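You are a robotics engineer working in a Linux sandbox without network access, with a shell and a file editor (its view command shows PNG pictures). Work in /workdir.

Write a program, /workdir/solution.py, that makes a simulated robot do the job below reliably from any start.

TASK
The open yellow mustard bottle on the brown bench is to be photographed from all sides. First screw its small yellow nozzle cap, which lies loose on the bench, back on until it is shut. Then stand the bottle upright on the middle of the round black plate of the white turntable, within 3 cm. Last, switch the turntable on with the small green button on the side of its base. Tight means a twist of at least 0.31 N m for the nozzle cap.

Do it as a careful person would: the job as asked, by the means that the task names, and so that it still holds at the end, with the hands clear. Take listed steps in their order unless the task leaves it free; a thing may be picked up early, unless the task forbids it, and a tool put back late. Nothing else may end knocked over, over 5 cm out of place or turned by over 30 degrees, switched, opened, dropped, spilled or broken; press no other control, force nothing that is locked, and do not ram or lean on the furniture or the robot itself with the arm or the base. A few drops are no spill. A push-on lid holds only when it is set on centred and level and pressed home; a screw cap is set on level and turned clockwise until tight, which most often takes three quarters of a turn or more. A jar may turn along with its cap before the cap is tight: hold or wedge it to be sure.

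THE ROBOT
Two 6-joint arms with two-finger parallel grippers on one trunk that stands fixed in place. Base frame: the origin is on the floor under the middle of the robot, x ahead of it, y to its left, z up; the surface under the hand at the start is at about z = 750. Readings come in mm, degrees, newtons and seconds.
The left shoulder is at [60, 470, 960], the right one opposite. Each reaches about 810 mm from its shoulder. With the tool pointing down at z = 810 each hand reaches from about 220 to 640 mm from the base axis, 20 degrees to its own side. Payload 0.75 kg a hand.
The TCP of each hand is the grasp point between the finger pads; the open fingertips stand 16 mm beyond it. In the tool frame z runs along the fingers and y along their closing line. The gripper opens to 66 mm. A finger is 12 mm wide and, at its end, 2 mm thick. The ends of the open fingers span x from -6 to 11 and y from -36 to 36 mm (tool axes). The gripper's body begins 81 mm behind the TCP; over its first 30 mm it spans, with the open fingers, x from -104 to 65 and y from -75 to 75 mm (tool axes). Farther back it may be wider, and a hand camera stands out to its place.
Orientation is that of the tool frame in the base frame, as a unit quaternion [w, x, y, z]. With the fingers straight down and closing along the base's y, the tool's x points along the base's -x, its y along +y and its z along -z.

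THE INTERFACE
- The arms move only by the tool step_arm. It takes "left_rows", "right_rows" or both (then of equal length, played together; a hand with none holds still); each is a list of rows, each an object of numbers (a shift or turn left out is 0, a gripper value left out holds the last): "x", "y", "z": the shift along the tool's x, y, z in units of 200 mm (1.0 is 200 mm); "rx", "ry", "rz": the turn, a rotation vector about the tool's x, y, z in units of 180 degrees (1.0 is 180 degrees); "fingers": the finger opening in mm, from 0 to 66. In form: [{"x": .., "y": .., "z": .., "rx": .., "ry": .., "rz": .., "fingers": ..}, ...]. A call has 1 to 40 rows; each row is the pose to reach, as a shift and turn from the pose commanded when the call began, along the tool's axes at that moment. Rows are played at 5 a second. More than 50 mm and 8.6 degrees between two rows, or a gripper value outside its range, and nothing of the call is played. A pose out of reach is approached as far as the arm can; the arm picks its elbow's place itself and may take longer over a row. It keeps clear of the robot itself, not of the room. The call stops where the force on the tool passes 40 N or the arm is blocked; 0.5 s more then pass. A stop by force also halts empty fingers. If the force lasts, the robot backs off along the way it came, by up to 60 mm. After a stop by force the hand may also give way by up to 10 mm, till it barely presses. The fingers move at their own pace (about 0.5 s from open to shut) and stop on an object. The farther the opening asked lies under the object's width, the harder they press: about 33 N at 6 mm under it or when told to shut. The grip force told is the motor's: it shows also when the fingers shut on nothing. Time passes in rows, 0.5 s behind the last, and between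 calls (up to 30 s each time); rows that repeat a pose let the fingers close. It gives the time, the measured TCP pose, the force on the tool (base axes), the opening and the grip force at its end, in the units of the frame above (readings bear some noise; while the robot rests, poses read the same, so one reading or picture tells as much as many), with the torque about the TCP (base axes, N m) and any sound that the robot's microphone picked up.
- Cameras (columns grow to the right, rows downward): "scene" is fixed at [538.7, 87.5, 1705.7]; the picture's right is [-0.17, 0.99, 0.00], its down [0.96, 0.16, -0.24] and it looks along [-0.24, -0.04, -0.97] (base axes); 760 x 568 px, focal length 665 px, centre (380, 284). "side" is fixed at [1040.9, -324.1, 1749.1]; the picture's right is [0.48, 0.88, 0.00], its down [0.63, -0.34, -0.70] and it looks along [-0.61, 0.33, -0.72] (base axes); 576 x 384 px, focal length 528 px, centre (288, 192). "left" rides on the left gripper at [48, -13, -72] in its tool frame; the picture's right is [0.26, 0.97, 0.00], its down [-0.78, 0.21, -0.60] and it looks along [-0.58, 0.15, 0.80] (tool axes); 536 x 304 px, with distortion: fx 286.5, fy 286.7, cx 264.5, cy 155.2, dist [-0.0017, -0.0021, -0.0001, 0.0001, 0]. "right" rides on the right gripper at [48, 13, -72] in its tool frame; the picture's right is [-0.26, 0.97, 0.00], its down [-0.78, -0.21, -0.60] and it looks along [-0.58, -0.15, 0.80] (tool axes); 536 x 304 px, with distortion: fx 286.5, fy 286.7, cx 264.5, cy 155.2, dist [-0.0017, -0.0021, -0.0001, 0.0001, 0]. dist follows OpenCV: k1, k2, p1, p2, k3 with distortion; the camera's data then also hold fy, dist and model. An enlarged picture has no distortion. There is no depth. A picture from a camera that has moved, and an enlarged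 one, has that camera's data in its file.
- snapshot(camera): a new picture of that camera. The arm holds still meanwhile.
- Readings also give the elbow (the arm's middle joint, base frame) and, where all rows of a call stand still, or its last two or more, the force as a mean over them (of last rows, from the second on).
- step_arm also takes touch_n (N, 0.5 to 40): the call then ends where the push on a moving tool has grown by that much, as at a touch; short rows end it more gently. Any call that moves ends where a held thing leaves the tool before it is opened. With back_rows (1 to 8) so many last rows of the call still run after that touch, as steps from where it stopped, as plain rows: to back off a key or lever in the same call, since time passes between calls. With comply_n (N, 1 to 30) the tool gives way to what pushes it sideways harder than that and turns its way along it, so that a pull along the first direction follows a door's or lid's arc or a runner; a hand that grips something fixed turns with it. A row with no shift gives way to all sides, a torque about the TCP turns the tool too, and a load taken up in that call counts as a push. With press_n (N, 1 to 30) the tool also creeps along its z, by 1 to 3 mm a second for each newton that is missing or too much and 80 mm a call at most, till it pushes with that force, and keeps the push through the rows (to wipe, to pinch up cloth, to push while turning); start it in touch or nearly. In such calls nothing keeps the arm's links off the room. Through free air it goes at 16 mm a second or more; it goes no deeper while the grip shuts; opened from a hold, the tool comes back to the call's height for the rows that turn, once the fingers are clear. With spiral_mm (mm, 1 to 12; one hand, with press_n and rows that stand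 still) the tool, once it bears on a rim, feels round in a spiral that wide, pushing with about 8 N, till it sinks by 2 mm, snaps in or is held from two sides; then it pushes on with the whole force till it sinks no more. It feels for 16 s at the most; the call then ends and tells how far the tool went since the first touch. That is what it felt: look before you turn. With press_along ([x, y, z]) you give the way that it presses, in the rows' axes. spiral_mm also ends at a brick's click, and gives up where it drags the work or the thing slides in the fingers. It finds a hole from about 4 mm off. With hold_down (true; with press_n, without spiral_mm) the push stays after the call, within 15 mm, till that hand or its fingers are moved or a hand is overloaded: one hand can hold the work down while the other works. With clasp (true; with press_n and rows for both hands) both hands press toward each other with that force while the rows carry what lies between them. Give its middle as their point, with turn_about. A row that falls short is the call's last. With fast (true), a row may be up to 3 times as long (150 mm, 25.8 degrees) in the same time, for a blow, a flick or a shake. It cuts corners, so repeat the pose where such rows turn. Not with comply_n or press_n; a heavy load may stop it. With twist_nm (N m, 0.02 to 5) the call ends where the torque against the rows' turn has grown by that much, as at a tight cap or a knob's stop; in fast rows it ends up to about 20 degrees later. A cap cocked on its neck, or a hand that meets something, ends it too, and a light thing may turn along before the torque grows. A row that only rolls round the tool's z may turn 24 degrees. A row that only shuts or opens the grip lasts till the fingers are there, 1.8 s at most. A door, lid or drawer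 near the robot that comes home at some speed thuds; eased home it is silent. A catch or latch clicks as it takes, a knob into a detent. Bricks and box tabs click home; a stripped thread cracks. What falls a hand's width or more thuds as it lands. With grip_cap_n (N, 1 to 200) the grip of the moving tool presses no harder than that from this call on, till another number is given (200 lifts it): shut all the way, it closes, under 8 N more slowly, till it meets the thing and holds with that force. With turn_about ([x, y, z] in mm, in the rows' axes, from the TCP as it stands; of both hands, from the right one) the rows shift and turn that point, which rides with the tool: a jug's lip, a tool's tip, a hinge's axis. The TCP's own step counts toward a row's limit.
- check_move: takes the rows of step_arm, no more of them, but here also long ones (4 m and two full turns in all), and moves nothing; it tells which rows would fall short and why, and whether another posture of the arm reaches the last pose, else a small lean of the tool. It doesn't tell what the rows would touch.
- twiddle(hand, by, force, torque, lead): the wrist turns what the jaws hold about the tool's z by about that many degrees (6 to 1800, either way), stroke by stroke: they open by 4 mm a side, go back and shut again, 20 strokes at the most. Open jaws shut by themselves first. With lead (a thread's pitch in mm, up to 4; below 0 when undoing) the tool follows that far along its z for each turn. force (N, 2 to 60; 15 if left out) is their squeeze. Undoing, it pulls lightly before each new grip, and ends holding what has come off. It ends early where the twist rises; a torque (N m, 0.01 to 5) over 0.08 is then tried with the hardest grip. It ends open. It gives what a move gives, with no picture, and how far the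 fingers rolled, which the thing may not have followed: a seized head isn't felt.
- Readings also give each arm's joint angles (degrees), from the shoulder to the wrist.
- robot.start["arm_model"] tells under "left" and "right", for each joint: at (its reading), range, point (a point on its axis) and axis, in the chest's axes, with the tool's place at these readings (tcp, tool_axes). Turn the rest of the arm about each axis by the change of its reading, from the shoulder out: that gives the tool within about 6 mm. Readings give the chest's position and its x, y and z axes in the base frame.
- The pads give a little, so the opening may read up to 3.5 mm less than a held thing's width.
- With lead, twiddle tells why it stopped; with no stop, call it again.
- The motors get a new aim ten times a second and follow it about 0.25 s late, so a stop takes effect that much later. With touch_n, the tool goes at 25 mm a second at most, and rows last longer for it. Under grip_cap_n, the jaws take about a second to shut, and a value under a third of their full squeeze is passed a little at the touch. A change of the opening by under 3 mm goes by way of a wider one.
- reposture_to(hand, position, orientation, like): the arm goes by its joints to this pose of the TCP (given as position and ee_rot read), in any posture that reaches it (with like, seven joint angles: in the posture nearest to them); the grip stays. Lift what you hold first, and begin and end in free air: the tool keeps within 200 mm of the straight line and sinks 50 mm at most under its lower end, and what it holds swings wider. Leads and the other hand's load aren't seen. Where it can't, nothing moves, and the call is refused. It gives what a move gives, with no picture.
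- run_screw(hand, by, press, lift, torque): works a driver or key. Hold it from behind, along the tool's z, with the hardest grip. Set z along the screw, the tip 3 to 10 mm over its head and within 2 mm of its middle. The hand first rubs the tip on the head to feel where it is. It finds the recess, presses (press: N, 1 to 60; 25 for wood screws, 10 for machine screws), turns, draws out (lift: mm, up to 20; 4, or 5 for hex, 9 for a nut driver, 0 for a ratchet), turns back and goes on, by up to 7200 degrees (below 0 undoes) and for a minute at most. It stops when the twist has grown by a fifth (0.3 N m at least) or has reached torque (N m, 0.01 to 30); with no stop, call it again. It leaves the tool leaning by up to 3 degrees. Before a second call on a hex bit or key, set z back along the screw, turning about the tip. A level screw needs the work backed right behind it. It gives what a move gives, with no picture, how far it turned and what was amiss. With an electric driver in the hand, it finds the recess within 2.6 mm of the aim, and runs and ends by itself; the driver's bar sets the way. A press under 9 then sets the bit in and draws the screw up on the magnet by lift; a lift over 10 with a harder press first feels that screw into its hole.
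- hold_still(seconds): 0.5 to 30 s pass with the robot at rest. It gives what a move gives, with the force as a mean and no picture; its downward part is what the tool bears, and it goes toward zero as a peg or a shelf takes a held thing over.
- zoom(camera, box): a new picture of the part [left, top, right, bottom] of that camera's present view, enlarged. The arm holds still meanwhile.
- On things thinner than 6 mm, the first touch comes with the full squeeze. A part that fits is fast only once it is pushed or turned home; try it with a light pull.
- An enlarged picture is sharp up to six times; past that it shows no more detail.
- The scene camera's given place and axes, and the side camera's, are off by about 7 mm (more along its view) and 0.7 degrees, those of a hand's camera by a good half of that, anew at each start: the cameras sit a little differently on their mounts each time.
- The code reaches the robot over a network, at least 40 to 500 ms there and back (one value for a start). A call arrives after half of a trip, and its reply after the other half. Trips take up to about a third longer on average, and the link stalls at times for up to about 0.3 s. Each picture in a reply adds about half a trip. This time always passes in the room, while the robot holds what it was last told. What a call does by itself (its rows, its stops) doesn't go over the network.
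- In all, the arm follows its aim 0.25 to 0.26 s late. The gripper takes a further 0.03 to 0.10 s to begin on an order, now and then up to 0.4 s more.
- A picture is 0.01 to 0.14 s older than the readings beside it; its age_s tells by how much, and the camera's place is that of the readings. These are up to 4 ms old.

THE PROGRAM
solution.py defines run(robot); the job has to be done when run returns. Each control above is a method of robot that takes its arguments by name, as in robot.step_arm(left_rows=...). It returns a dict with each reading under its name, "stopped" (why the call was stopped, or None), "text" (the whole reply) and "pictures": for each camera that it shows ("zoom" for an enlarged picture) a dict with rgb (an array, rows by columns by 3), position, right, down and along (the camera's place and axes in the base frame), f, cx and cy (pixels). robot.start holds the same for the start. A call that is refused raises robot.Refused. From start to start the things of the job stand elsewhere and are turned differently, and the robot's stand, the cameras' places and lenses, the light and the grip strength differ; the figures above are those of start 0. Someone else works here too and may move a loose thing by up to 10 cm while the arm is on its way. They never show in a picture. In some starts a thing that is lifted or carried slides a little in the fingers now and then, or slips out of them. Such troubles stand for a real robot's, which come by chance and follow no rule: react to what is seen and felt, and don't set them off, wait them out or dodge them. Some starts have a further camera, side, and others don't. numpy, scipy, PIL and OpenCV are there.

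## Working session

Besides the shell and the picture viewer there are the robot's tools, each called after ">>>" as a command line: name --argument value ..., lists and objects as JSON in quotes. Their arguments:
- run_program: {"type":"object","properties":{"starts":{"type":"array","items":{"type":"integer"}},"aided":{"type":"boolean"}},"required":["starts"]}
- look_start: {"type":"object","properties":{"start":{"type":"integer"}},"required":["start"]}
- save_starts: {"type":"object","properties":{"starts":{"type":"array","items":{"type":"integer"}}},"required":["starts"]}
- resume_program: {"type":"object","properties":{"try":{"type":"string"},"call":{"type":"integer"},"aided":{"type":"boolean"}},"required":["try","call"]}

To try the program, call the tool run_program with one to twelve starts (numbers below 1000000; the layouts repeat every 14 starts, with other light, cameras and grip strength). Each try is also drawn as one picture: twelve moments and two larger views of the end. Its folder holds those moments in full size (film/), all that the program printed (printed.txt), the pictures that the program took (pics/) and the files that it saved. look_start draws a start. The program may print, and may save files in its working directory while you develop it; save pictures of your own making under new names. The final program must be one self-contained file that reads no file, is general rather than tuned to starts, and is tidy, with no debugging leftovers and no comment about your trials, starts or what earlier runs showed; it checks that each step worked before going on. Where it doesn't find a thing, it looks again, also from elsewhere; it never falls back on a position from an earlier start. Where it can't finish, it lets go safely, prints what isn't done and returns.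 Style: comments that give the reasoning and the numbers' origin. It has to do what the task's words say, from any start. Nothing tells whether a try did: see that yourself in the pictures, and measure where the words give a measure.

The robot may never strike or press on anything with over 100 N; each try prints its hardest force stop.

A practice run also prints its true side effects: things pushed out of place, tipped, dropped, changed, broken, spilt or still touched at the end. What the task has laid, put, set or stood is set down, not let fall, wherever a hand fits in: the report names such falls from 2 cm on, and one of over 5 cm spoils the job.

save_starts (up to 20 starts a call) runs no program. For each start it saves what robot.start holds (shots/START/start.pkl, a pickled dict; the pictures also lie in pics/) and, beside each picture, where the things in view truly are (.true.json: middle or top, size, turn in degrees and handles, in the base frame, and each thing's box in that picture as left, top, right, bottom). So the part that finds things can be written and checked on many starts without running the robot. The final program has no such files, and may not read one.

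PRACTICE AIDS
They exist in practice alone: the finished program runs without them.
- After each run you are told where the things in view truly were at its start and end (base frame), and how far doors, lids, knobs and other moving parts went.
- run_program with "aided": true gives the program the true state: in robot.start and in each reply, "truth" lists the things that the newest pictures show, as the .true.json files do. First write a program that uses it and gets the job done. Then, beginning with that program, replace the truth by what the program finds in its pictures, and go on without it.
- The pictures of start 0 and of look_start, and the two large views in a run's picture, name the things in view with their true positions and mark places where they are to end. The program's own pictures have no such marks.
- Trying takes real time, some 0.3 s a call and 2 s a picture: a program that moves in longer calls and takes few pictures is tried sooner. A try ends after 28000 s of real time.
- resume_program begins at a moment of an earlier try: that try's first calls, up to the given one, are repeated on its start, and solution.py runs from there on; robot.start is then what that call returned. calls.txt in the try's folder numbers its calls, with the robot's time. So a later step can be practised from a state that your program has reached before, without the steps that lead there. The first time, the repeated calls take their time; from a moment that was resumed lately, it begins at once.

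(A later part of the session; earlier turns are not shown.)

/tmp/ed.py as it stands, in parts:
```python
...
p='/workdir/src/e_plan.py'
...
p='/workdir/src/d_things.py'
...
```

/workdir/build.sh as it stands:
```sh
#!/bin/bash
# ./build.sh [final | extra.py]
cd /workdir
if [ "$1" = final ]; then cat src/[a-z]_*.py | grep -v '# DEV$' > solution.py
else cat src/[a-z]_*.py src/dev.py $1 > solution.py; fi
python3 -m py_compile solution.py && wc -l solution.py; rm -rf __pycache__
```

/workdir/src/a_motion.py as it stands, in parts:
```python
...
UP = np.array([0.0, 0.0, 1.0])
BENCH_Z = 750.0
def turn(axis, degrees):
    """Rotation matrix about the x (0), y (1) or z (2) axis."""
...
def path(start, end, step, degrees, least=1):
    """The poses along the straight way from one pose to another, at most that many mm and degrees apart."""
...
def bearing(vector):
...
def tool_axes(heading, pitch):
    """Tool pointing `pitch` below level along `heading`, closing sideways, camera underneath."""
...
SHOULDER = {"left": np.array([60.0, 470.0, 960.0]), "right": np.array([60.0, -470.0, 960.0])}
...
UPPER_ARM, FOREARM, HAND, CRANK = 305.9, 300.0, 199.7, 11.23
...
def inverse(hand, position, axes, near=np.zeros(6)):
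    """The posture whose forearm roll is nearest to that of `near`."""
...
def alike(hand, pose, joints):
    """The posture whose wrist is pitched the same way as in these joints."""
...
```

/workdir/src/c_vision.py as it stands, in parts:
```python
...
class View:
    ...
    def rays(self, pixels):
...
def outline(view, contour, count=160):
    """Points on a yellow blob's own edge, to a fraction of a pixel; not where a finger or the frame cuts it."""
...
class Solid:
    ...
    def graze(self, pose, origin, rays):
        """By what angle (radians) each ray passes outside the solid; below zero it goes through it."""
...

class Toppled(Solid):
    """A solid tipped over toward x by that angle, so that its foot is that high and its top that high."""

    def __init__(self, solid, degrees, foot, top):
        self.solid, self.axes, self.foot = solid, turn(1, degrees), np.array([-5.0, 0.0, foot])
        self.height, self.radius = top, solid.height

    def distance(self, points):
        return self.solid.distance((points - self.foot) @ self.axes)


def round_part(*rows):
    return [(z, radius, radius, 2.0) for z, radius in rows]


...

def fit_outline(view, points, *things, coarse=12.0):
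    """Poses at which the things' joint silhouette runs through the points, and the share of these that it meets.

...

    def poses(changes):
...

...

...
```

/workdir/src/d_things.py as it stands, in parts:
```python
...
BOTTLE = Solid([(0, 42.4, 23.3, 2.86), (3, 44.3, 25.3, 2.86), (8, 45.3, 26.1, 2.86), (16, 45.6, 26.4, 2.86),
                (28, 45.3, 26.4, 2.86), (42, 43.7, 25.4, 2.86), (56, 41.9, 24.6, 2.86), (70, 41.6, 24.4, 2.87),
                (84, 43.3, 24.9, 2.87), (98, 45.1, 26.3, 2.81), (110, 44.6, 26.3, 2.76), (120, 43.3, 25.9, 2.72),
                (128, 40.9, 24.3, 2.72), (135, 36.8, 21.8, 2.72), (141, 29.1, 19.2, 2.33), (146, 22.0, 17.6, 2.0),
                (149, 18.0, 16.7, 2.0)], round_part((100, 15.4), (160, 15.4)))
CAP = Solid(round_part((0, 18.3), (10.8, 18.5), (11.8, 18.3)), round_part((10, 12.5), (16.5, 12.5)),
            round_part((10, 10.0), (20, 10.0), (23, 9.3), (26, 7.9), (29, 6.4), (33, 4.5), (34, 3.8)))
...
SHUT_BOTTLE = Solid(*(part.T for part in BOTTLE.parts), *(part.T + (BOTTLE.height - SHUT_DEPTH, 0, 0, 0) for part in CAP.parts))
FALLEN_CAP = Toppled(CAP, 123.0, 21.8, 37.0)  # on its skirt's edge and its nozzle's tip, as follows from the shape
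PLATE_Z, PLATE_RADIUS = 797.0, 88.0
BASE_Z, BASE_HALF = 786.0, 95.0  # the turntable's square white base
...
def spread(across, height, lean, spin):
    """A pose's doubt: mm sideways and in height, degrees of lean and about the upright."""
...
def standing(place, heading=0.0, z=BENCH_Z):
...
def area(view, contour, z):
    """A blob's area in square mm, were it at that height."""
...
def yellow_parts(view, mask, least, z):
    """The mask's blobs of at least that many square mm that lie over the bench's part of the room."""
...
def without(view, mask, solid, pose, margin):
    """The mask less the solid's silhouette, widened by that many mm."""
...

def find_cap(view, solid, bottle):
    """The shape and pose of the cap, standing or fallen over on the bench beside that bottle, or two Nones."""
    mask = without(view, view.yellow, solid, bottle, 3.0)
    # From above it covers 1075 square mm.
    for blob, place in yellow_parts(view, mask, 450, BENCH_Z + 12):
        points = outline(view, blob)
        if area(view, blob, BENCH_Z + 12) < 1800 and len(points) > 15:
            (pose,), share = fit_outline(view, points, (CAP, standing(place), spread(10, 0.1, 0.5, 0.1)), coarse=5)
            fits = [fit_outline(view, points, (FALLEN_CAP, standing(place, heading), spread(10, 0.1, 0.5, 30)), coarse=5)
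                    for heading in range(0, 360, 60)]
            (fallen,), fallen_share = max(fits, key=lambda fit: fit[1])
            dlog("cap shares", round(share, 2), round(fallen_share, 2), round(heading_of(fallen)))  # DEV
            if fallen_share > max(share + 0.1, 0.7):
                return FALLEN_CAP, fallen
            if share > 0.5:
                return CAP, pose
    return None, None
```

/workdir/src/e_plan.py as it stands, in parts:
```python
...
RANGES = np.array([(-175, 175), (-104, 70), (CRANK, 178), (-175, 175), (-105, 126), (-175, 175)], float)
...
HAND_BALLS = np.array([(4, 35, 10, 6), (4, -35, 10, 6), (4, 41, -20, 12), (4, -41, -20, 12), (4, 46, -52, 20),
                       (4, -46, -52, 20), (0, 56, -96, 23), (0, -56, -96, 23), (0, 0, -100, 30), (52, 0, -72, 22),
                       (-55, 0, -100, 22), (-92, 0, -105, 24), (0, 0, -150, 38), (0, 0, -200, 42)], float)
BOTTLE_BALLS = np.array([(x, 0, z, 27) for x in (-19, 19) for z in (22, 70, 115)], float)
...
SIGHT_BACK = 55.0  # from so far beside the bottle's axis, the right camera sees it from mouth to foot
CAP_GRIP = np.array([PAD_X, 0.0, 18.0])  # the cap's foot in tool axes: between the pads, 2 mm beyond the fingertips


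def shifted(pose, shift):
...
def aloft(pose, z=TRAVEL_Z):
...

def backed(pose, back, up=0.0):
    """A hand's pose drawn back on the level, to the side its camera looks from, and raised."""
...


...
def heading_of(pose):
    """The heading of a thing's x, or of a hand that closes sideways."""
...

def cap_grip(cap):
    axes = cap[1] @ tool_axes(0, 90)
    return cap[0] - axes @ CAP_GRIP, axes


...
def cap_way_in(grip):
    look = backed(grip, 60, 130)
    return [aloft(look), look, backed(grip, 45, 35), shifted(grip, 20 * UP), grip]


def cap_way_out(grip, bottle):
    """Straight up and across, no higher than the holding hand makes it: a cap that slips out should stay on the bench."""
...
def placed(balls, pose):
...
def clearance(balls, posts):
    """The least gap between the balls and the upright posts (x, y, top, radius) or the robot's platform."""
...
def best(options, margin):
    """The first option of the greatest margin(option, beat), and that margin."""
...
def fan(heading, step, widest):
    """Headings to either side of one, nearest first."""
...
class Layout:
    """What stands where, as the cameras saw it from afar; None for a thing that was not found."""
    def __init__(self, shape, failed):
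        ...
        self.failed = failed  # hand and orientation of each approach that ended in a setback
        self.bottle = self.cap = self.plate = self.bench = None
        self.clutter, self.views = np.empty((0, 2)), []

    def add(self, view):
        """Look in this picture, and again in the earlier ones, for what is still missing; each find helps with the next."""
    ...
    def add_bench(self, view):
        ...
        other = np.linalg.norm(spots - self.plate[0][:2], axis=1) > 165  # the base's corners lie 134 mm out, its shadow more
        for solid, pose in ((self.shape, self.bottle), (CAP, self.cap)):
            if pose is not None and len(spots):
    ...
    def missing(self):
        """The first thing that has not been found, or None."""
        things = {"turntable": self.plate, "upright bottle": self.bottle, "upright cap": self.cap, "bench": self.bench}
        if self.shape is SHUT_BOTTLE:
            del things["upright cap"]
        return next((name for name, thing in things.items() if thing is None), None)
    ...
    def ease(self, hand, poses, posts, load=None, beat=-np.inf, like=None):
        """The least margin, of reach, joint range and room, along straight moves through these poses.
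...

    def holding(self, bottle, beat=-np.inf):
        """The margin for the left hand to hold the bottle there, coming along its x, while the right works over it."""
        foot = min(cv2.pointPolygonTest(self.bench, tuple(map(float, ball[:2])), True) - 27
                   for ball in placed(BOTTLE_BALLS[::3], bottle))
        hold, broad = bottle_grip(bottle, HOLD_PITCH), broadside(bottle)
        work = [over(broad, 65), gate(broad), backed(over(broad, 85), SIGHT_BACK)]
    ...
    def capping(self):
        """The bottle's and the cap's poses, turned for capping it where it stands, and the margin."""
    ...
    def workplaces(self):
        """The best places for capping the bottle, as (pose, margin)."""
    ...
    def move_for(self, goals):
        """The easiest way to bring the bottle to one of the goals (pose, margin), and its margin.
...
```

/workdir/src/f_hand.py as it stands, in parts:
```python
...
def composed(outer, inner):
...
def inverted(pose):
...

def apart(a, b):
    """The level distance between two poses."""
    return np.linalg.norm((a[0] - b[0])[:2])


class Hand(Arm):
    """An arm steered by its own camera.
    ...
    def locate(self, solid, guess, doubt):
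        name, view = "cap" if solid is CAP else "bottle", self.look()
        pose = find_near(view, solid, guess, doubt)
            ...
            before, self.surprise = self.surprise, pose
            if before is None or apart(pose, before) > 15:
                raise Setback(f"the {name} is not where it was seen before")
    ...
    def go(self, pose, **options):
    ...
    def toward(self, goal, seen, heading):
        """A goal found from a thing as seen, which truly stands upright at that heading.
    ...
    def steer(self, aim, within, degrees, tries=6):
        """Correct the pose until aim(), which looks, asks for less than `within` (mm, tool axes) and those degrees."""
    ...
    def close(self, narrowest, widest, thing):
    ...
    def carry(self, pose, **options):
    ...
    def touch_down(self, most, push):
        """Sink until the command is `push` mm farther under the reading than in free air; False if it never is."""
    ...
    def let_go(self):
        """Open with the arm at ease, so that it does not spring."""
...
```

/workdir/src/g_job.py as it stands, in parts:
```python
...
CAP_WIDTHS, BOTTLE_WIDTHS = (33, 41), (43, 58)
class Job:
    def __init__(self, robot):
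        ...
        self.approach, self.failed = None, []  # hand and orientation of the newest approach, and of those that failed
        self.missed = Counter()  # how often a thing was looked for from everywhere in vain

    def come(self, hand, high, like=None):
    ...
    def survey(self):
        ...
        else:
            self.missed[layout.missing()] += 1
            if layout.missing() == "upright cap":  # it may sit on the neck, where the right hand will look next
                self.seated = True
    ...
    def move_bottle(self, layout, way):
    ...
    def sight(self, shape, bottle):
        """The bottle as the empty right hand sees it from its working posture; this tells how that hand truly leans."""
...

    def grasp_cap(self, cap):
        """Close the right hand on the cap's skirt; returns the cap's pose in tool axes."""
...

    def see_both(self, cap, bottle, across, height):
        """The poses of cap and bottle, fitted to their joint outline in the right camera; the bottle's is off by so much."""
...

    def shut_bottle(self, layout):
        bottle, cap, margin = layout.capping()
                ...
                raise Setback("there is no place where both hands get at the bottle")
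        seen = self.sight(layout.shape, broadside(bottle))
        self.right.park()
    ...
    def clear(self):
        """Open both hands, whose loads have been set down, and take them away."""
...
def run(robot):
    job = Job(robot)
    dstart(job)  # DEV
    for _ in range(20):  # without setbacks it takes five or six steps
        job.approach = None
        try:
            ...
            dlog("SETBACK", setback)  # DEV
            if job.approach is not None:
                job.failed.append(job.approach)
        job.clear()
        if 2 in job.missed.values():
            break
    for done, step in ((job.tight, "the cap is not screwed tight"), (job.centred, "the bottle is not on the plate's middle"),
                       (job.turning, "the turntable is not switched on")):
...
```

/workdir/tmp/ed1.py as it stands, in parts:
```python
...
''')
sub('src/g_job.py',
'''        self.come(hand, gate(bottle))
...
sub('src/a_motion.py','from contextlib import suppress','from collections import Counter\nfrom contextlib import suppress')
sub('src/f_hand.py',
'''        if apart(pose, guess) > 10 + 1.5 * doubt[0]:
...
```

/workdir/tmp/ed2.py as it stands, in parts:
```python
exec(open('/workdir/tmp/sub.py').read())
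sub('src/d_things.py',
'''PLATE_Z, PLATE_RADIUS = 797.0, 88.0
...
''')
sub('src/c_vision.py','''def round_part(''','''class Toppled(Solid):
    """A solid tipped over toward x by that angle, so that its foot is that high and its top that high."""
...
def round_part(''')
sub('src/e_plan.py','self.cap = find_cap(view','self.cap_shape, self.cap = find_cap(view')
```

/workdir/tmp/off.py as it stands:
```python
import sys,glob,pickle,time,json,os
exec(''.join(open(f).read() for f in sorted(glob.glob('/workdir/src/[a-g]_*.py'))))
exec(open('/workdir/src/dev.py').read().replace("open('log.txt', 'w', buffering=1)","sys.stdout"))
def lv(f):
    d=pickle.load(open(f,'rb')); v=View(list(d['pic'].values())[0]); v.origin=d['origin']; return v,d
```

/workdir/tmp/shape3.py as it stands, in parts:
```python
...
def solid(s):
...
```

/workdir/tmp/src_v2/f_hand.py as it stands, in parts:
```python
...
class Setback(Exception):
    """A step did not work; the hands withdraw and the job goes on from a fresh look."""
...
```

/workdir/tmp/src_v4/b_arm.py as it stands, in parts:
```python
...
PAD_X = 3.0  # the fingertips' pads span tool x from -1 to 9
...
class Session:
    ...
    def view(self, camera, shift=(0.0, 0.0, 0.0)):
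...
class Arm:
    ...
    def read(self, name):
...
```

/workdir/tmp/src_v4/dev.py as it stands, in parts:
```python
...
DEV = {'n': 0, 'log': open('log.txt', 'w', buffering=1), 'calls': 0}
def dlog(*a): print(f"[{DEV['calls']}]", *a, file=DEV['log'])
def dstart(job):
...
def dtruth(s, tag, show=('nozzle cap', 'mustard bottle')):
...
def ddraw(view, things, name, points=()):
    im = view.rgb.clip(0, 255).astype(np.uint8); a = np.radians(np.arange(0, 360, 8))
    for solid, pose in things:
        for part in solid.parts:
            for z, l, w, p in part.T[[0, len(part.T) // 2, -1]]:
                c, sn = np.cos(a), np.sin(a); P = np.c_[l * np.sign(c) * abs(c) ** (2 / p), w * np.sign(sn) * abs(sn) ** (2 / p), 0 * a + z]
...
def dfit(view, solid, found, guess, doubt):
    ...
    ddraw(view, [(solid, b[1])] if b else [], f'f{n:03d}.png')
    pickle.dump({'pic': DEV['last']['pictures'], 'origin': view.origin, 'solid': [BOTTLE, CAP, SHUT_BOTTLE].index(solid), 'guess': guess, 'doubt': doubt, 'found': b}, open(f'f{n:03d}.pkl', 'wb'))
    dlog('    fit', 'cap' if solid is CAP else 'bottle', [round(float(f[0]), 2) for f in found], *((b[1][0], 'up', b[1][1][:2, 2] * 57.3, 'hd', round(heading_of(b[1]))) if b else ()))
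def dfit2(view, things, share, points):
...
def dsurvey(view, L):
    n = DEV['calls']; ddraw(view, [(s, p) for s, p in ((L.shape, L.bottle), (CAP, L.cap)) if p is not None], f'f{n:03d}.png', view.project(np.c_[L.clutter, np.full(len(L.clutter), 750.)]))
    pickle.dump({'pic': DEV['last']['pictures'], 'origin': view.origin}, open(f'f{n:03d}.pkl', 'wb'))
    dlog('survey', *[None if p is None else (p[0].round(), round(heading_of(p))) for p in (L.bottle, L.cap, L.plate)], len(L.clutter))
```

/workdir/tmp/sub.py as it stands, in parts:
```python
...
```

View /workdir/tmp/m.png

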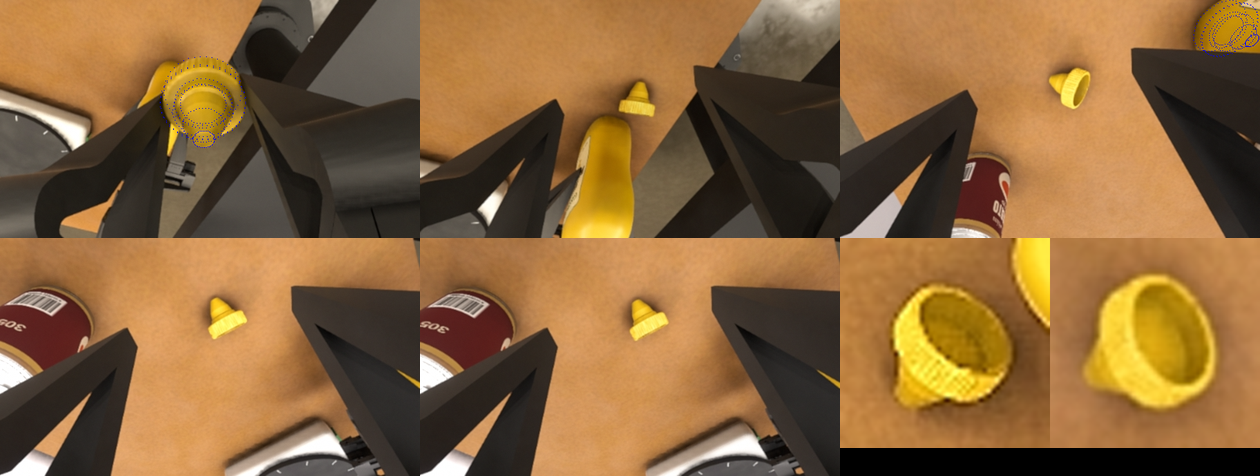

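```bash
cd /workdir && cat > tmp/ed3.py <<'EOF'
exec(open('/workdir/tmp/sub.py').read())
swap('src/c_vision.py','class Toppled(','def round_part(','''class Toppled(Solid):
    """A solid tipped over toward x by that angle, about the point `pivot` of its axis, which ends up at half its new height."""

    def __init__(self, solid, degrees, pivot, height):
        self.solid, self.axes, self.pivot = solid, turn(1, degrees), pivot
        self.height, self.radius = height, solid.height - pivot

    def distance(self, points):
        return self.solid.distance((points - UP * self.height / 2) @ self.axes + UP * self.pivot)


''')
sub('src/c_vision.py','''def fit_outline(''','''def misfit(view, points, solid, pose):
    """By how many pixels, on average, the solid's outline misses the points; a stray one counts as 2."""
    return np.minimum(abs(view.f[0] * solid.graze(pose, view.origin, view.rays(points))), 2).mean()


def fit_outline(''')
sub('src/d_things.py','''FALLEN_CAP = Toppled(CAP, 123.0, 21.8, 37.0)  # on its skirt's edge and its nozzle's tip, as follows from the shape
''','''SKIRT = 6.0  # the height of the middle of the cap's skirt, where the fingers take it
FALLEN_CAP = Toppled(CAP, 123.0, SKIRT, 37.0)  # on its skirt's edge and its nozzle's tip, as follows from the shape
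''')
swap('src/d_things.py','def find_cap(',None,'''def find_cap(view, solid, bottle):
    """The shape and pose of the cap, upright or fallen over, on the bench beside that bottle; else two Nones."""
    mask = without(view, view.yellow, solid, bottle, 3.0)
    # From above it covers 1075 square mm.
    for blob, place in yellow_parts(view, mask, 450, BENCH_Z + 12):
        points = outline(view, blob)
        if area(view, blob, BENCH_Z + 12) > 1800 or len(points) < 16:
            continue
        fits = []
        # From some sides the two have the same outline, so the fallen one has to fit twice as well.
        for shape, heading, handicap in [(CAP, 0, 1)] + [(FALLEN_CAP, heading, 2) for heading in range(0, 360, 60)]:
            (pose,), share = fit_outline(view, points, (shape, standing(place, heading), spread(10, 0.1, 0.5, 30)), coarse=5)
            fits.append((handicap * misfit(view, points, shape, pose), share, shape, pose))
        _, share, shape, pose = min(fits, key=lambda fit: fit[0])
        if share > 0.5:
            return shape, pose
    return None, None
''')
sub('src/e_plan.py',
'''CAP_GRIP = np.array([PAD_X, 0.0, 18.0])  # the cap's foot in tool axes: between the pads, 2 mm beyond the fingertips
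''','',
'''def cap_grip(cap):
    axes = cap[1] @ tool_axes(0, 90)
    return cap[0] - axes @ CAP_GRIP, axes
''','''def cap_grip(cap, shape=CAP, heading=0.0, pitch=90.0):
    """The hand's pose across the cap's skirt, heading that far round from the cap's x."""
    axes, skirt = cap[1] @ tool_axes(heading, pitch), SKIRT if shape is CAP else shape.height / 2
    # The fingertips, 10 mm wide and 16 beyond the TCP, stay 2 mm over the bench and pass the skirt's middle by 10 at most.
    depth = min((skirt - 2 - 5 * abs(np.cos(np.radians(pitch)))) / np.sin(np.radians(pitch)), 10)
    return cap[0] + skirt * cap[1][:, 2] - axes @ (PAD_X, 0, 16 - depth), axes
''',
'''    look = backed(grip, 60, 130)
    return [aloft(look), look, backed(grip, 45, 35), shifted(grip, 20 * UP), grip]
''','''    """Down along the fingers and in from the camera's side, which keeps the cap in the middle of the picture."""
    way = [shifted(grip, grip[1] @ (aside, 0, -back)) for aside, back in ((60, 130), (38, 52), (0, 22), (0, 0))]
    return [aloft(way[0])] + way


def cap_way_across(grip, last):
    """Low over the bench from one grip pose to another, with the fingers straight down on the way."""
    return [(pose[0] + 55 * UP, tool_axes(heading_of(pose), 90)) for pose in (grip, last)] + [shifted(last, 20 * UP)]
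''',
'''        self.bottle = self.cap = self.plate = self.bench = None
''','''        self.bottle = self.cap = self.cap_shape = self.plate = self.bench = None
''',
'''((self.shape, self.bottle), (CAP, self.cap))''','''((self.shape, self.bottle), (self.cap_shape, self.cap))''',
'''"upright cap": self.cap, "bench": self.bench}''','''"cap": self.cap, "bench": self.bench}''',
'''del things["upright cap"]''','''del things["cap"]''',
'''    def holding(self, bottle, beat=-np.inf):
        """The margin for the left hand to hold the bottle there, coming along its x, while the right works over it."""
        foot = min(cv2.pointPolygonTest(self.bench, tuple(map(float, ball[:2])), True) - 27
                   for ball in placed(BOTTLE_BALLS[::3], bottle))
''','''    def inside(self, place):
        """How far a place is from the bench's edge."""
        return cv2.pointPolygonTest(self.bench, (float(place[0]), float(place[1])), True)

    def cap_move(self):
        """How the right hand best stands the cap up out of the bottle's way: its heading, pitch and last pose; or None."""
        posts, shape = self.posts(self.bottle), self.cap_shape
        # To the right of where both hands reach; 140 mm of room let the hand take it any way round.
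        places = sorted(product(range(300, 421, 20), range(-260, -159, 20)), key=lambda p: apart(standing(p), self.cap))
        place, _ = best(places, lambda p, _: min(self.inside(p) + 70, clearance(np.array([[*p, BENCH_Z, 0]]), posts), 140))

        def last(heading, _, pitch, spin):
            return cap_grip(standing(place, heading_of(self.cap) + spin), shape, heading, pitch)

        def margin(option, beat):
            grip, end = cap_grip(self.cap, shape, *option[:2]), last(*option)
            return self.ease("right", cap_way_in(grip) + cap_way_across(grip, end) + [end, aloft(end)], posts, beat=beat)

        # Each is a heading and the pitches for taking and setting down. Flatter than 48 degrees the hand would meet the
        # bench. That rights a fallen cap by 80 degrees; left at 43 it falls on its foot, as it does from up to about 60.
        righting = [(180, 52, 132), (0, 128, 48)] if shape is FALLEN_CAP else []
        shifting = [(heading, pitch, pitch) for pitch in (90, 60, 120) for heading in range(0, 360, 180 if righting else 30)]
        for grips in (righting, shifting if apart(standing(place), self.cap) > 50 else []):
            option, value = best([(*grip, spin) for spin in fan(0, 45, 180) for grip in grips], margin)
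            if value > 5:
                return *option[:2], last(*option)
        return None

    def holding(self, bottle, beat=-np.inf):
        """The margin for the left hand to hold the bottle there, coming along its x, while the right works over it."""
        foot = min(self.inside(ball) - 27 for ball in placed(BOTTLE_BALLS[::3], bottle))
''',
'''def backed(pose,''','''def apart(a, b):
    """The level distance between two poses."""
    return np.linalg.norm((a[0] - b[0])[:2])


def backed(pose,''')
sub('src/f_hand.py','''def apart(a, b):
    """The level distance between two poses."""
    return np.linalg.norm((a[0] - b[0])[:2])


''','',
'''"cap" if solid is CAP else "bottle"''','''"cap" if solid in (CAP, FALLEN_CAP) else "bottle"''',
'''            if before is None or apart(pose, before) > 15:''','''            if before is None or apart(pose, before) > 15 or apart(pose, guess) > 80:''')
swap('src/g_job.py','    def grasp_cap(','    def see_both(','''    def grasp_cap(self, cap, shape=CAP, heading=0.0, pitch=90.0):
        """Close the right hand on the cap's skirt; returns the cap's pose in tool axes."""
        hand, spin = self.right, 0.1 if shape is CAP else 10  # upright, it looks the same however it is turned

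        def way():
            return cap_way_in(cap_grip(cap, shape, heading, pitch))

        def aim(stage):
            nonlocal cap
            cap = hand.locate(shape, cap, spread(6, 6, 3, spin))
            return hand.toward(way()[stage], cap, heading_of(cap))

        high, look, *_, grip = way()
        self.come(hand, high, grip)
        hand.go(look)
        cap = hand.locate(shape, cap, spread(30, 15, 3, spin))
        hand.go(way()[2])
        hand.go(aim(3), step=15)
        hand.go(aim(4), step=8)
        hand.steer(lambda: aim(4), (1.5, 2.5, 2.2), 1.5 if shape is CAP else 5)
        hand.close(*CAP_WIDTHS, "cap")
        dtruth(self.session, f"closed {hand.grip}")  # DEV
        return composed(inverted(hand.pose), hand.locate(shape, cap, spread(3, 3, 1, spin)))

    def move_cap(self, layout, way):
        """Stand the cap, which has fallen over or is too near the bottle, in a better place."""
        hand, (heading, pitch, last) = self.right, way
        dlog("move cap", heading, pitch, last[0], round(heading_of(last)))  # DEV
        self.grasp_cap(layout.cap, layout.cap_shape, heading, pitch)
        error = hand.pose[0] - cap_grip(layout.cap, layout.cap_shape, heading, pitch)[0]
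        try:
            for stage in cap_way_across(hand.pose, shifted(last, error)):
                hand.carry(stage)
                dtruth(self.session, "across")  # DEV
        finally:
            if hand.holds:
                hand.touch_down(70, 3)
            dtruth(self.session, "down")  # DEV
            hand.let_go()
            dtruth(self.session, "open")  # DEV

''')
swap('src/g_job.py','    def shut_bottle(','        seen = self.sight(','''    def make_room(self, layout, margin):
        """Move the bottle or the cap, if that raises this margin for capping; False if it does not."""
        way, better = layout.move_for(layout.workplaces())
        dlog("better", np.round(better))  # DEV
        helps = way is not None and better > max(margin + 8, 0)
        if layout.cap_shape is FALLEN_CAP or (layout.cap_shape is CAP and margin < 0 and not helps):
            cap_way = layout.cap_move()
            if cap_way is not None:
                self.move_cap(layout, cap_way)
                return True
        if helps:
            self.move_bottle(layout, way)
        return helps

    def shut_bottle(self, layout):
        bottle, cap, margin = layout.capping()
        dlog("capping margin", np.round(margin))  # DEV
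        fallen = layout.cap_shape is FALLEN_CAP
        if (margin < 12 or fallen) and self.make_room(layout, margin):
            return
        if margin < -10 or fallen:
            raise Setback("there is no room for the hands to get at bottle and cap")
''')
sub('src/g_job.py',
'''        self.missed = Counter()  # how often a thing was looked for from everywhere in vain
''','',
'''            self.missed[layout.missing()] += 1
            if layout.missing() == "upright cap":''','''            if layout.missing() == "cap":''',
'''    dstart(job)  # DEV
''','''    dstart(job)  # DEV
    stuck = Counter()  # setbacks that came before a hand had even set out
''',
'''            if job.approach is not None:
                job.failed.append(job.approach)
        job.clear()
        if 2 in job.missed.values():
            break
''','''            if job.approach is None:
                stuck[str(setback)] += 1
            else:
                job.failed.append(job.approach)
        job.clear()
        if 3 in stuck.values():
            break
''')
sub('src/dev.py','[BOTTLE, CAP, SHUT_BOTTLE].index','[BOTTLE, CAP, SHUT_BOTTLE, FALLEN_CAP].index',"'cap' if solid is CAP else 'bottle'","'cap' if solid is CAP else 'fallen' if solid is FALLEN_CAP else 'bottle'",
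'''    for solid, pose in things:
        for part''','''    for solid, pose in things:
        if solid is FALLEN_CAP: pose = composed(pose, (UP * 18.5 - 6 * solid.axes[:, 2], solid.axes)); solid = CAP
        for part''','((L.shape, L.bottle), (CAP, L.cap))','((L.shape, L.bottle), (L.cap_shape, L.cap))',
"len(L.clutter))\n","'FALLEN' * (L.cap_shape is FALLEN_CAP), len(L.clutter))\n")
EOF
python3 tmp/ed3.py && ./build.sh && cat > tmp/t12.py <<'EOF'
exec(open('/workdir/tmp/off.py').read())
for f in ('runs/045_start145/f108.pkl','runs/045_start147/f146.pkl','runs/045_start142/f126.pkl'):
    v,D=lv(f); L=Layout(BOTTLE,[]); L.add(v); t=time.time(); w=L.cap_move()
    print(f,L.cap_shape is FALLEN_CAP,L.cap[0],round(heading_of(L.cap)),w and (w[:2],w[2][0],round(heading_of(w[2])),inverse('right',*w[2]).round()),round(time.time()-t,1))
    for h in range(0,360,30):
        L.cap_shape=FALLEN_CAP; L.cap=standing(L.cap[0],h); w=L.cap_move(); print('   ',h,w and (w[:2],w[2][0].round(),round(heading_of(w[2])),round(np.degrees(np.arccos(-w[2][1][2,2])))),end=';')
    print()
EOF
timeout 500 python3 tmp/t12.py | sed 's/array//g; s/  */ /g'
```

```text
1807 solution.py
runs/045_start145/f108.pkl True [321. -83.7 750. ] -75 None 0.1
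 0 None; 30 None; 60 None; 90 None; 120 None; 150 None; 180 None; 210 None; 240 None; 270 None; 300 None; 330 None;
runs/045_start147/f146.pkl True [ 387.4 -173.9 750. ] -102 ((0, 128), ([ 378.3, -199.6, 775. ]), -12, ([ 58., 31., 120., -76., 40., 135.])) 0.0
 0 None; 30 None; 60 None; 90 None; 120 None; 150 None; 180 ((0, 128), ([ 381., -201., 775.]), -225, 42); 210 None; 240 None; 270 ((0, 128), ([ 378., -200., 775.]), 0, 42); 300 ((0, 128), ([ 380., -202., 775.]), 75, 42); 330 ((0, 128), ([ 378., -199., 775.]), -30, 42);
runs/045_start142/f126.pkl False [355.2 -51.5 750. ] 0 None 0.2
 0 None; 30 None; 60 None; 90 None; 120 None; 150 None; 180 None; 210 None; 240 None; 270 None; 300 None; 330 None;
```

```bash
cd /workdir && cat > tmp/t13.py <<'EOF'
exec(open('/workdir/tmp/off.py').read())
def why(poses,posts):
    q=inverse('right',*poses[0]); out=[]
    for k,(s,e) in enumerate(zip(poses[:1]+poses,poses)):
        for pose in path(s,e,45,15):
            b,q=q,alike('right',pose,q)
            out+=[(605.9-np.linalg.norm(pose[0]-HAND*pose[1][:,2]-SHOULDER['right']),'reach',k),(2*min((q-RANGES[:,0]).min(),(RANGES[:,1]-q).min()),'q%d'%np.minimum(q-RANGES[:,0],RANGES[:,1]-q).argmin(),k),(2*abs(q[4]),'straight',k),(150-2*abs(q-b).max(),'whirl',k),(clearance(placed(HAND_BALLS,pose),posts),'room',k)]
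    m=min(out); return f'{m[0]:.0f}{m[1]}{m[2]}'
for f in ('runs/045_start145/f108.pkl','runs/045_start147/f146.pkl','runs/045_start142/f126.pkl'):
    v,D=lv(f); L=Layout(BOTTLE,[]); L.add(v); posts=L.posts(L.bottle); print(f,L.bottle[0],L.cap[0])
    for shape,pitch in ((FALLEN_CAP,52),(FALLEN_CAP,128),(FALLEN_CAP,90),(CAP,60),(CAP,120)):
        print(pitch,*[f"{h}:{why(cap_way_in(cap_grip(standing(L.cap[0],h),shape,0,pitch)),posts)}" for h in range(0,360,30)])
EOF
timeout 500 python3 tmp/t13.py
```

```text
runs/045_start145/f108.pkl [329.8  -7.3 750. ] [321.  -83.7 750. ]
52 0:-22room2 30:-11room2 60:-37whirl1 90:1room4 120:3room4 150:-6room4 180:-86reach0 210:-141reach0 240:-156reach0 270:-130reach0 300:-65reach0 330:-20room4
128 0:-23q40 30:-61reach0 60:-72reach0 90:-53reach0 120:-23room3 150:-20room2 180:-24room3 210:-14room3 240:7straight2 270:18room4 300:9room4 330:-6room4
90 0:-23room3 30:-15room3 60:-22room3 90:-24room3 120:-12room3 150:-23room3 180:-23room3 210:-23room3 240:-22room3 270:-22room2 300:-20room2 330:-23room3
60 0:-19room2 30:-4room4 60:-13room4 90:-15room4 120:-8room4 150:-2room4 180:-70reach0 210:-120reach0 240:-133reach0 270:-110reach0 300:-51reach0 330:-20room3
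120 0:-20room2 30:-34reach0 60:-43reach0 90:-38room4 120:-23room3 150:-20room2 180:-23room3 210:-10room3 240:3q50 270:5room2 300:6room2 330:-6room2
runs/045_start147/f146.pkl [332.1 -18.3 750. ] [ 387.4 -173.9  750. ]
52 0:11room2 30:23room1 60:34straight3 90:70straight4 120:48q40 150:-21reach0 180:-93reach0 210:-130reach0 240:-126reach0 270:-82reach0 300:-36room2 330:-10room2
128 0:-35q40 30:-49q40 60:-47q40 90:-31q40 120:-24room3 150:0room3 180:32room3 210:21straight2 240:30straight2 270:70straight4 300:62q14 330:17q40
90 0:34room2 30:41room3 60:57room3 90:14room3 120:4room3 150:45room3 180:36reach0 210:11q50 240:22q50 270:22room2 300:13room2 330:32room2
60 0:27room2 30:16straight4 60:23straight4 90:63straight4 120:53q40 150:-13q40 180:-75reach0 210:-108reach0 240:-104reach0 270:-64reach0 300:-29room2 330:-12room2
120 0:-19q40 30:-39q40 60:-37q40 90:-7q40 120:-24room3 150:8room3 180:32room2 210:16straight4 240:23straight4 270:63straight4 300:65q14 330:29q40
runs/045_start142/f126.pkl [289.2 -10.2 750. ] [355.2 -51.5 750. ]
52 0:-32room4 30:-23room3 60:-13room4 90:8room4 120:18room4 150:-38reach0 180:-129reach0 210:-185reach0 240:-199reach0 270:-170reach0 300:-101reach0 330:-38room4
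128 0:-65reach0 30:-105reach0 60:-115reach0 90:-94reach0 120:-45reach0 150:-38room4 180:-30room3 210:-23room3 240:-14room4 270:7room4 300:20room4 330:-2reach0
90 0:-22room3 30:-22room3 60:-23room3 90:-23room3 120:-24room3 150:-24room3 180:-22room3 210:-33reach0 240:-37reach0 270:-29reach0 300:-22room2 330:-22room2
60 0:-38room4 30:-23room3 60:-15room4 90:10room4 120:8room4 150:-32reach0 180:-113reach0 210:-163reach0 240:-176reach0 270:-150reach0 300:-88reach0 330:-38room4
120 0:-45reach0 30:-77reach0 60:-85reach0 90:-68reach0 120:-38room4 150:-38room4 180:-38room4 210:-23room3 240:-19room2 270:4room2 300:18room2 330:3reach0
```

```bash
cd /workdir && cat > tmp/ed4.py <<'EOF'
exec(open('/workdir/tmp/sub.py').read())
swap('src/e_plan.py','def cap_way_across(','def cap_way_out(','''def cap_way_across(grip, last):
    """Low over the bench from one grip pose to another; the hand turns only while it points straight down."""
    turning = [(last[0] + 55 * UP, tool_axes(heading_of(pose), 90)) for pose in (grip, last)]
    return [shifted(grip, 40 * UP), *turning, shifted(last, 20 * UP)]


''')
swap('src/e_plan.py','        def last(heading, _','    def holding(','''        def margin(option, beat):
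            heading, pitch, last = option
            grip = cap_grip(self.cap, shape, heading, pitch)
            return self.ease("right", cap_way_in(grip) + cap_way_across(grip, last) + [last, aloft(last)], posts, beat=beat)

        def easiest(grips, ends):
            """Each grip is a heading and the pitches for taking and for setting down; `ends` are the cap's last headings."""
            way, value = best([(heading, pitch, cap_grip(standing(place, end), shape, heading, last_pitch))
                               for end in ends for heading, pitch, last_pitch in grips], margin)
            return way if value > 5 else None

        shifts = [(heading, pitch, pitch) for pitch in (90, 60, 120) for heading in range(0, 360, 30 if shape is CAP else 180)]
        if shape is CAP:
            return easiest(shifts, fan(0, 45, 180)) if apart(standing(place), self.cap) > 50 else None
        # Flatter than 48 degrees the hand would meet the bench, so it rights a fallen cap by 80. Left leaning by 43, the cap
        # drops on its foot. The hand has to come from the nozzle's side, and if it cannot, it turns that side to itself first.
        return (easiest([(180, 52, 132), (0, 128, 48)], fan(heading_of(self.cap), 45, 180))
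                or easiest(shifts, fan(bearing(SHOULDER["right"][:2] - place), 20, 40)))

''')
EOF
python3 tmp/ed4.py && ./build.sh && cat > tmp/t12.py <<'EOF'
exec(open('/workdir/tmp/off.py').read())
def show(w): return w and f"{w[0]}/{w[1]}>{round(np.degrees(np.arccos(-w[2][1][2,2])))}"
for f in ('runs/045_start145/f108.pkl','runs/045_start147/f146.pkl','runs/045_start142/f126.pkl','runs/045_start139/f103.pkl','runs/045_start141/f107.pkl'):
    v,D=lv(f); L=Layout(BOTTLE,[]); L.add(v); t=time.time(); w=L.cap_move()
    print(f,L.cap_shape is FALLEN_CAP,L.cap[0],round(heading_of(L.cap)),show(w),w and w[2][0],round(time.time()-t,1))
    for h in range(0,360,30):
        L.cap_shape=FALLEN_CAP; L.cap=standing(L.cap[0],h); w=L.cap_move(); print(f' {h}:',show(w),end=';')
    print()
EOF
timeout 500 python3 tmp/t12.py | sed 's/array//g; s/  */ /g'
```

```text
1810 solution.py
runs/045_start145/f108.pkl True [321. -83.7 750. ] -75 0/128>42 [ 338.5 -199.1 775. ] 0.1
 0: None; 30: None; 60: None; 90: None; 120: None; 150: None; 180: None; 210: None; 240: None; 270: 0/128>42; 300: 0/128>42; 330: None;
runs/045_start147/f146.pkl True [ 387.4 -173.9 750. ] -102 0/128>42 [ 378.3 -199.6 775. ] 0.0
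 0: 0/90>0; 30: 0/90>0; 60: 0/90>0; 90: 180/90>0; 120: 180/90>0; 150: 0/90>0; 180: 0/128>42; 210: 180/90>0; 240: 180/52>42; 270: 0/128>42; 300: 0/128>42; 330: 0/128>42;
runs/045_start142/f126.pkl False [355.2 -51.5 750. ] 0 300/120>30 [ 404.9 -168.4 766.9] 0.3
 0: None; 30: None; 60: None; 90: None; 120: None; 150: None; 180: None; 210: None; 240: None; 270: 180/52>42; 300: 0/128>42; 330: None;
runs/045_start139/f103.pkl False [ 517.7 -219.2 750. ] 0 0/60>30 [ 395.5 -240. 769.9] 0.2
 0: 0/60>30; 30: None; 60: None; 90: None; 120: 0/128>42; 150: 0/128>42; 180: 180/52>42; 210: None; 240: None; 270: None; 300: 180/120>30; 330: 0/60>30;
runs/045_start141/f107.pkl False [ 300.4 -235.9 750. ] 0 None None 0.0
 0: 0/128>42; 30: 0/90>0; 60: 0/90>0; 90: 180/90>0; 120: 0/128>42; 150: 180/90>0; 180: 180/90>0; 210: 180/90>0; 240: 180/90>0; 270: 180/52>42; 300: 0/128>42; 330: 0/128>42;
```

```bash
cd /workdir && cat > tmp/e25.py <<'EOF'

F = {'n': 0}
_adv = Job.advance
def case(h): return int(abs(h.session.robot.start['left_position'][0] * 10 + h.session.robot.start['right_position'][1] * 10)) % 4
def advance(self):
    F['n'] += 1
    if F['n'] <= 2 and (F['n'] == 1 or case(self)):
        L = self.survey(); posts = L.posts(L.bottle); shape = L.cap_shape
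        place = best(list(product(range(300, 421, 20), range(-260, -99, 20))), lambda p, _: min(L.inside(p) + 70, clearance(np.array([[*p, BENCH_Z, 0]]), posts), 150 + p[0] / 40))[0]
        def margin(o, beat):
            grip = cap_grip(L.cap, shape, o[0], o[1])
            return L.ease("right", cap_way_in(grip) + cap_way_across(grip, o[2]) + [o[2], aloft(o[2])], posts, beat=beat)
        if F['n'] == 1: O = [(h, 55, cap_grip(standing(place, e), FALLEN_CAP, 0, 132)) for e in range(0, 360, 30) for h in range(0, 360, 30)] + [(h, 125, cap_grip(standing(place, e), FALLEN_CAP, 180, 48)) for e in range(0, 360, 30) for h in range(0, 360, 30)]
        else: O = [(h, 90, cap_grip(standing(place, e), shape, h, 90)) for e in fan((0, 10, 120, 200)[case(self)], 20, 20) for h in (0, 180)]
        w, m = best(O, margin); print('inject', F['n'], round(m), shape is FALLEN_CAP); dlog('INJECT')
        self.move_cap(L, w); return True
    if F['n'] >= 3:
        L = self.survey()
        if L.cap_shape is CAP: print('upright again after step', F['n']); return False
    return _adv(self)
Job.advance = advance
EOF
./build.sh tmp/e25.py
```

```text
1831 solution.py
```

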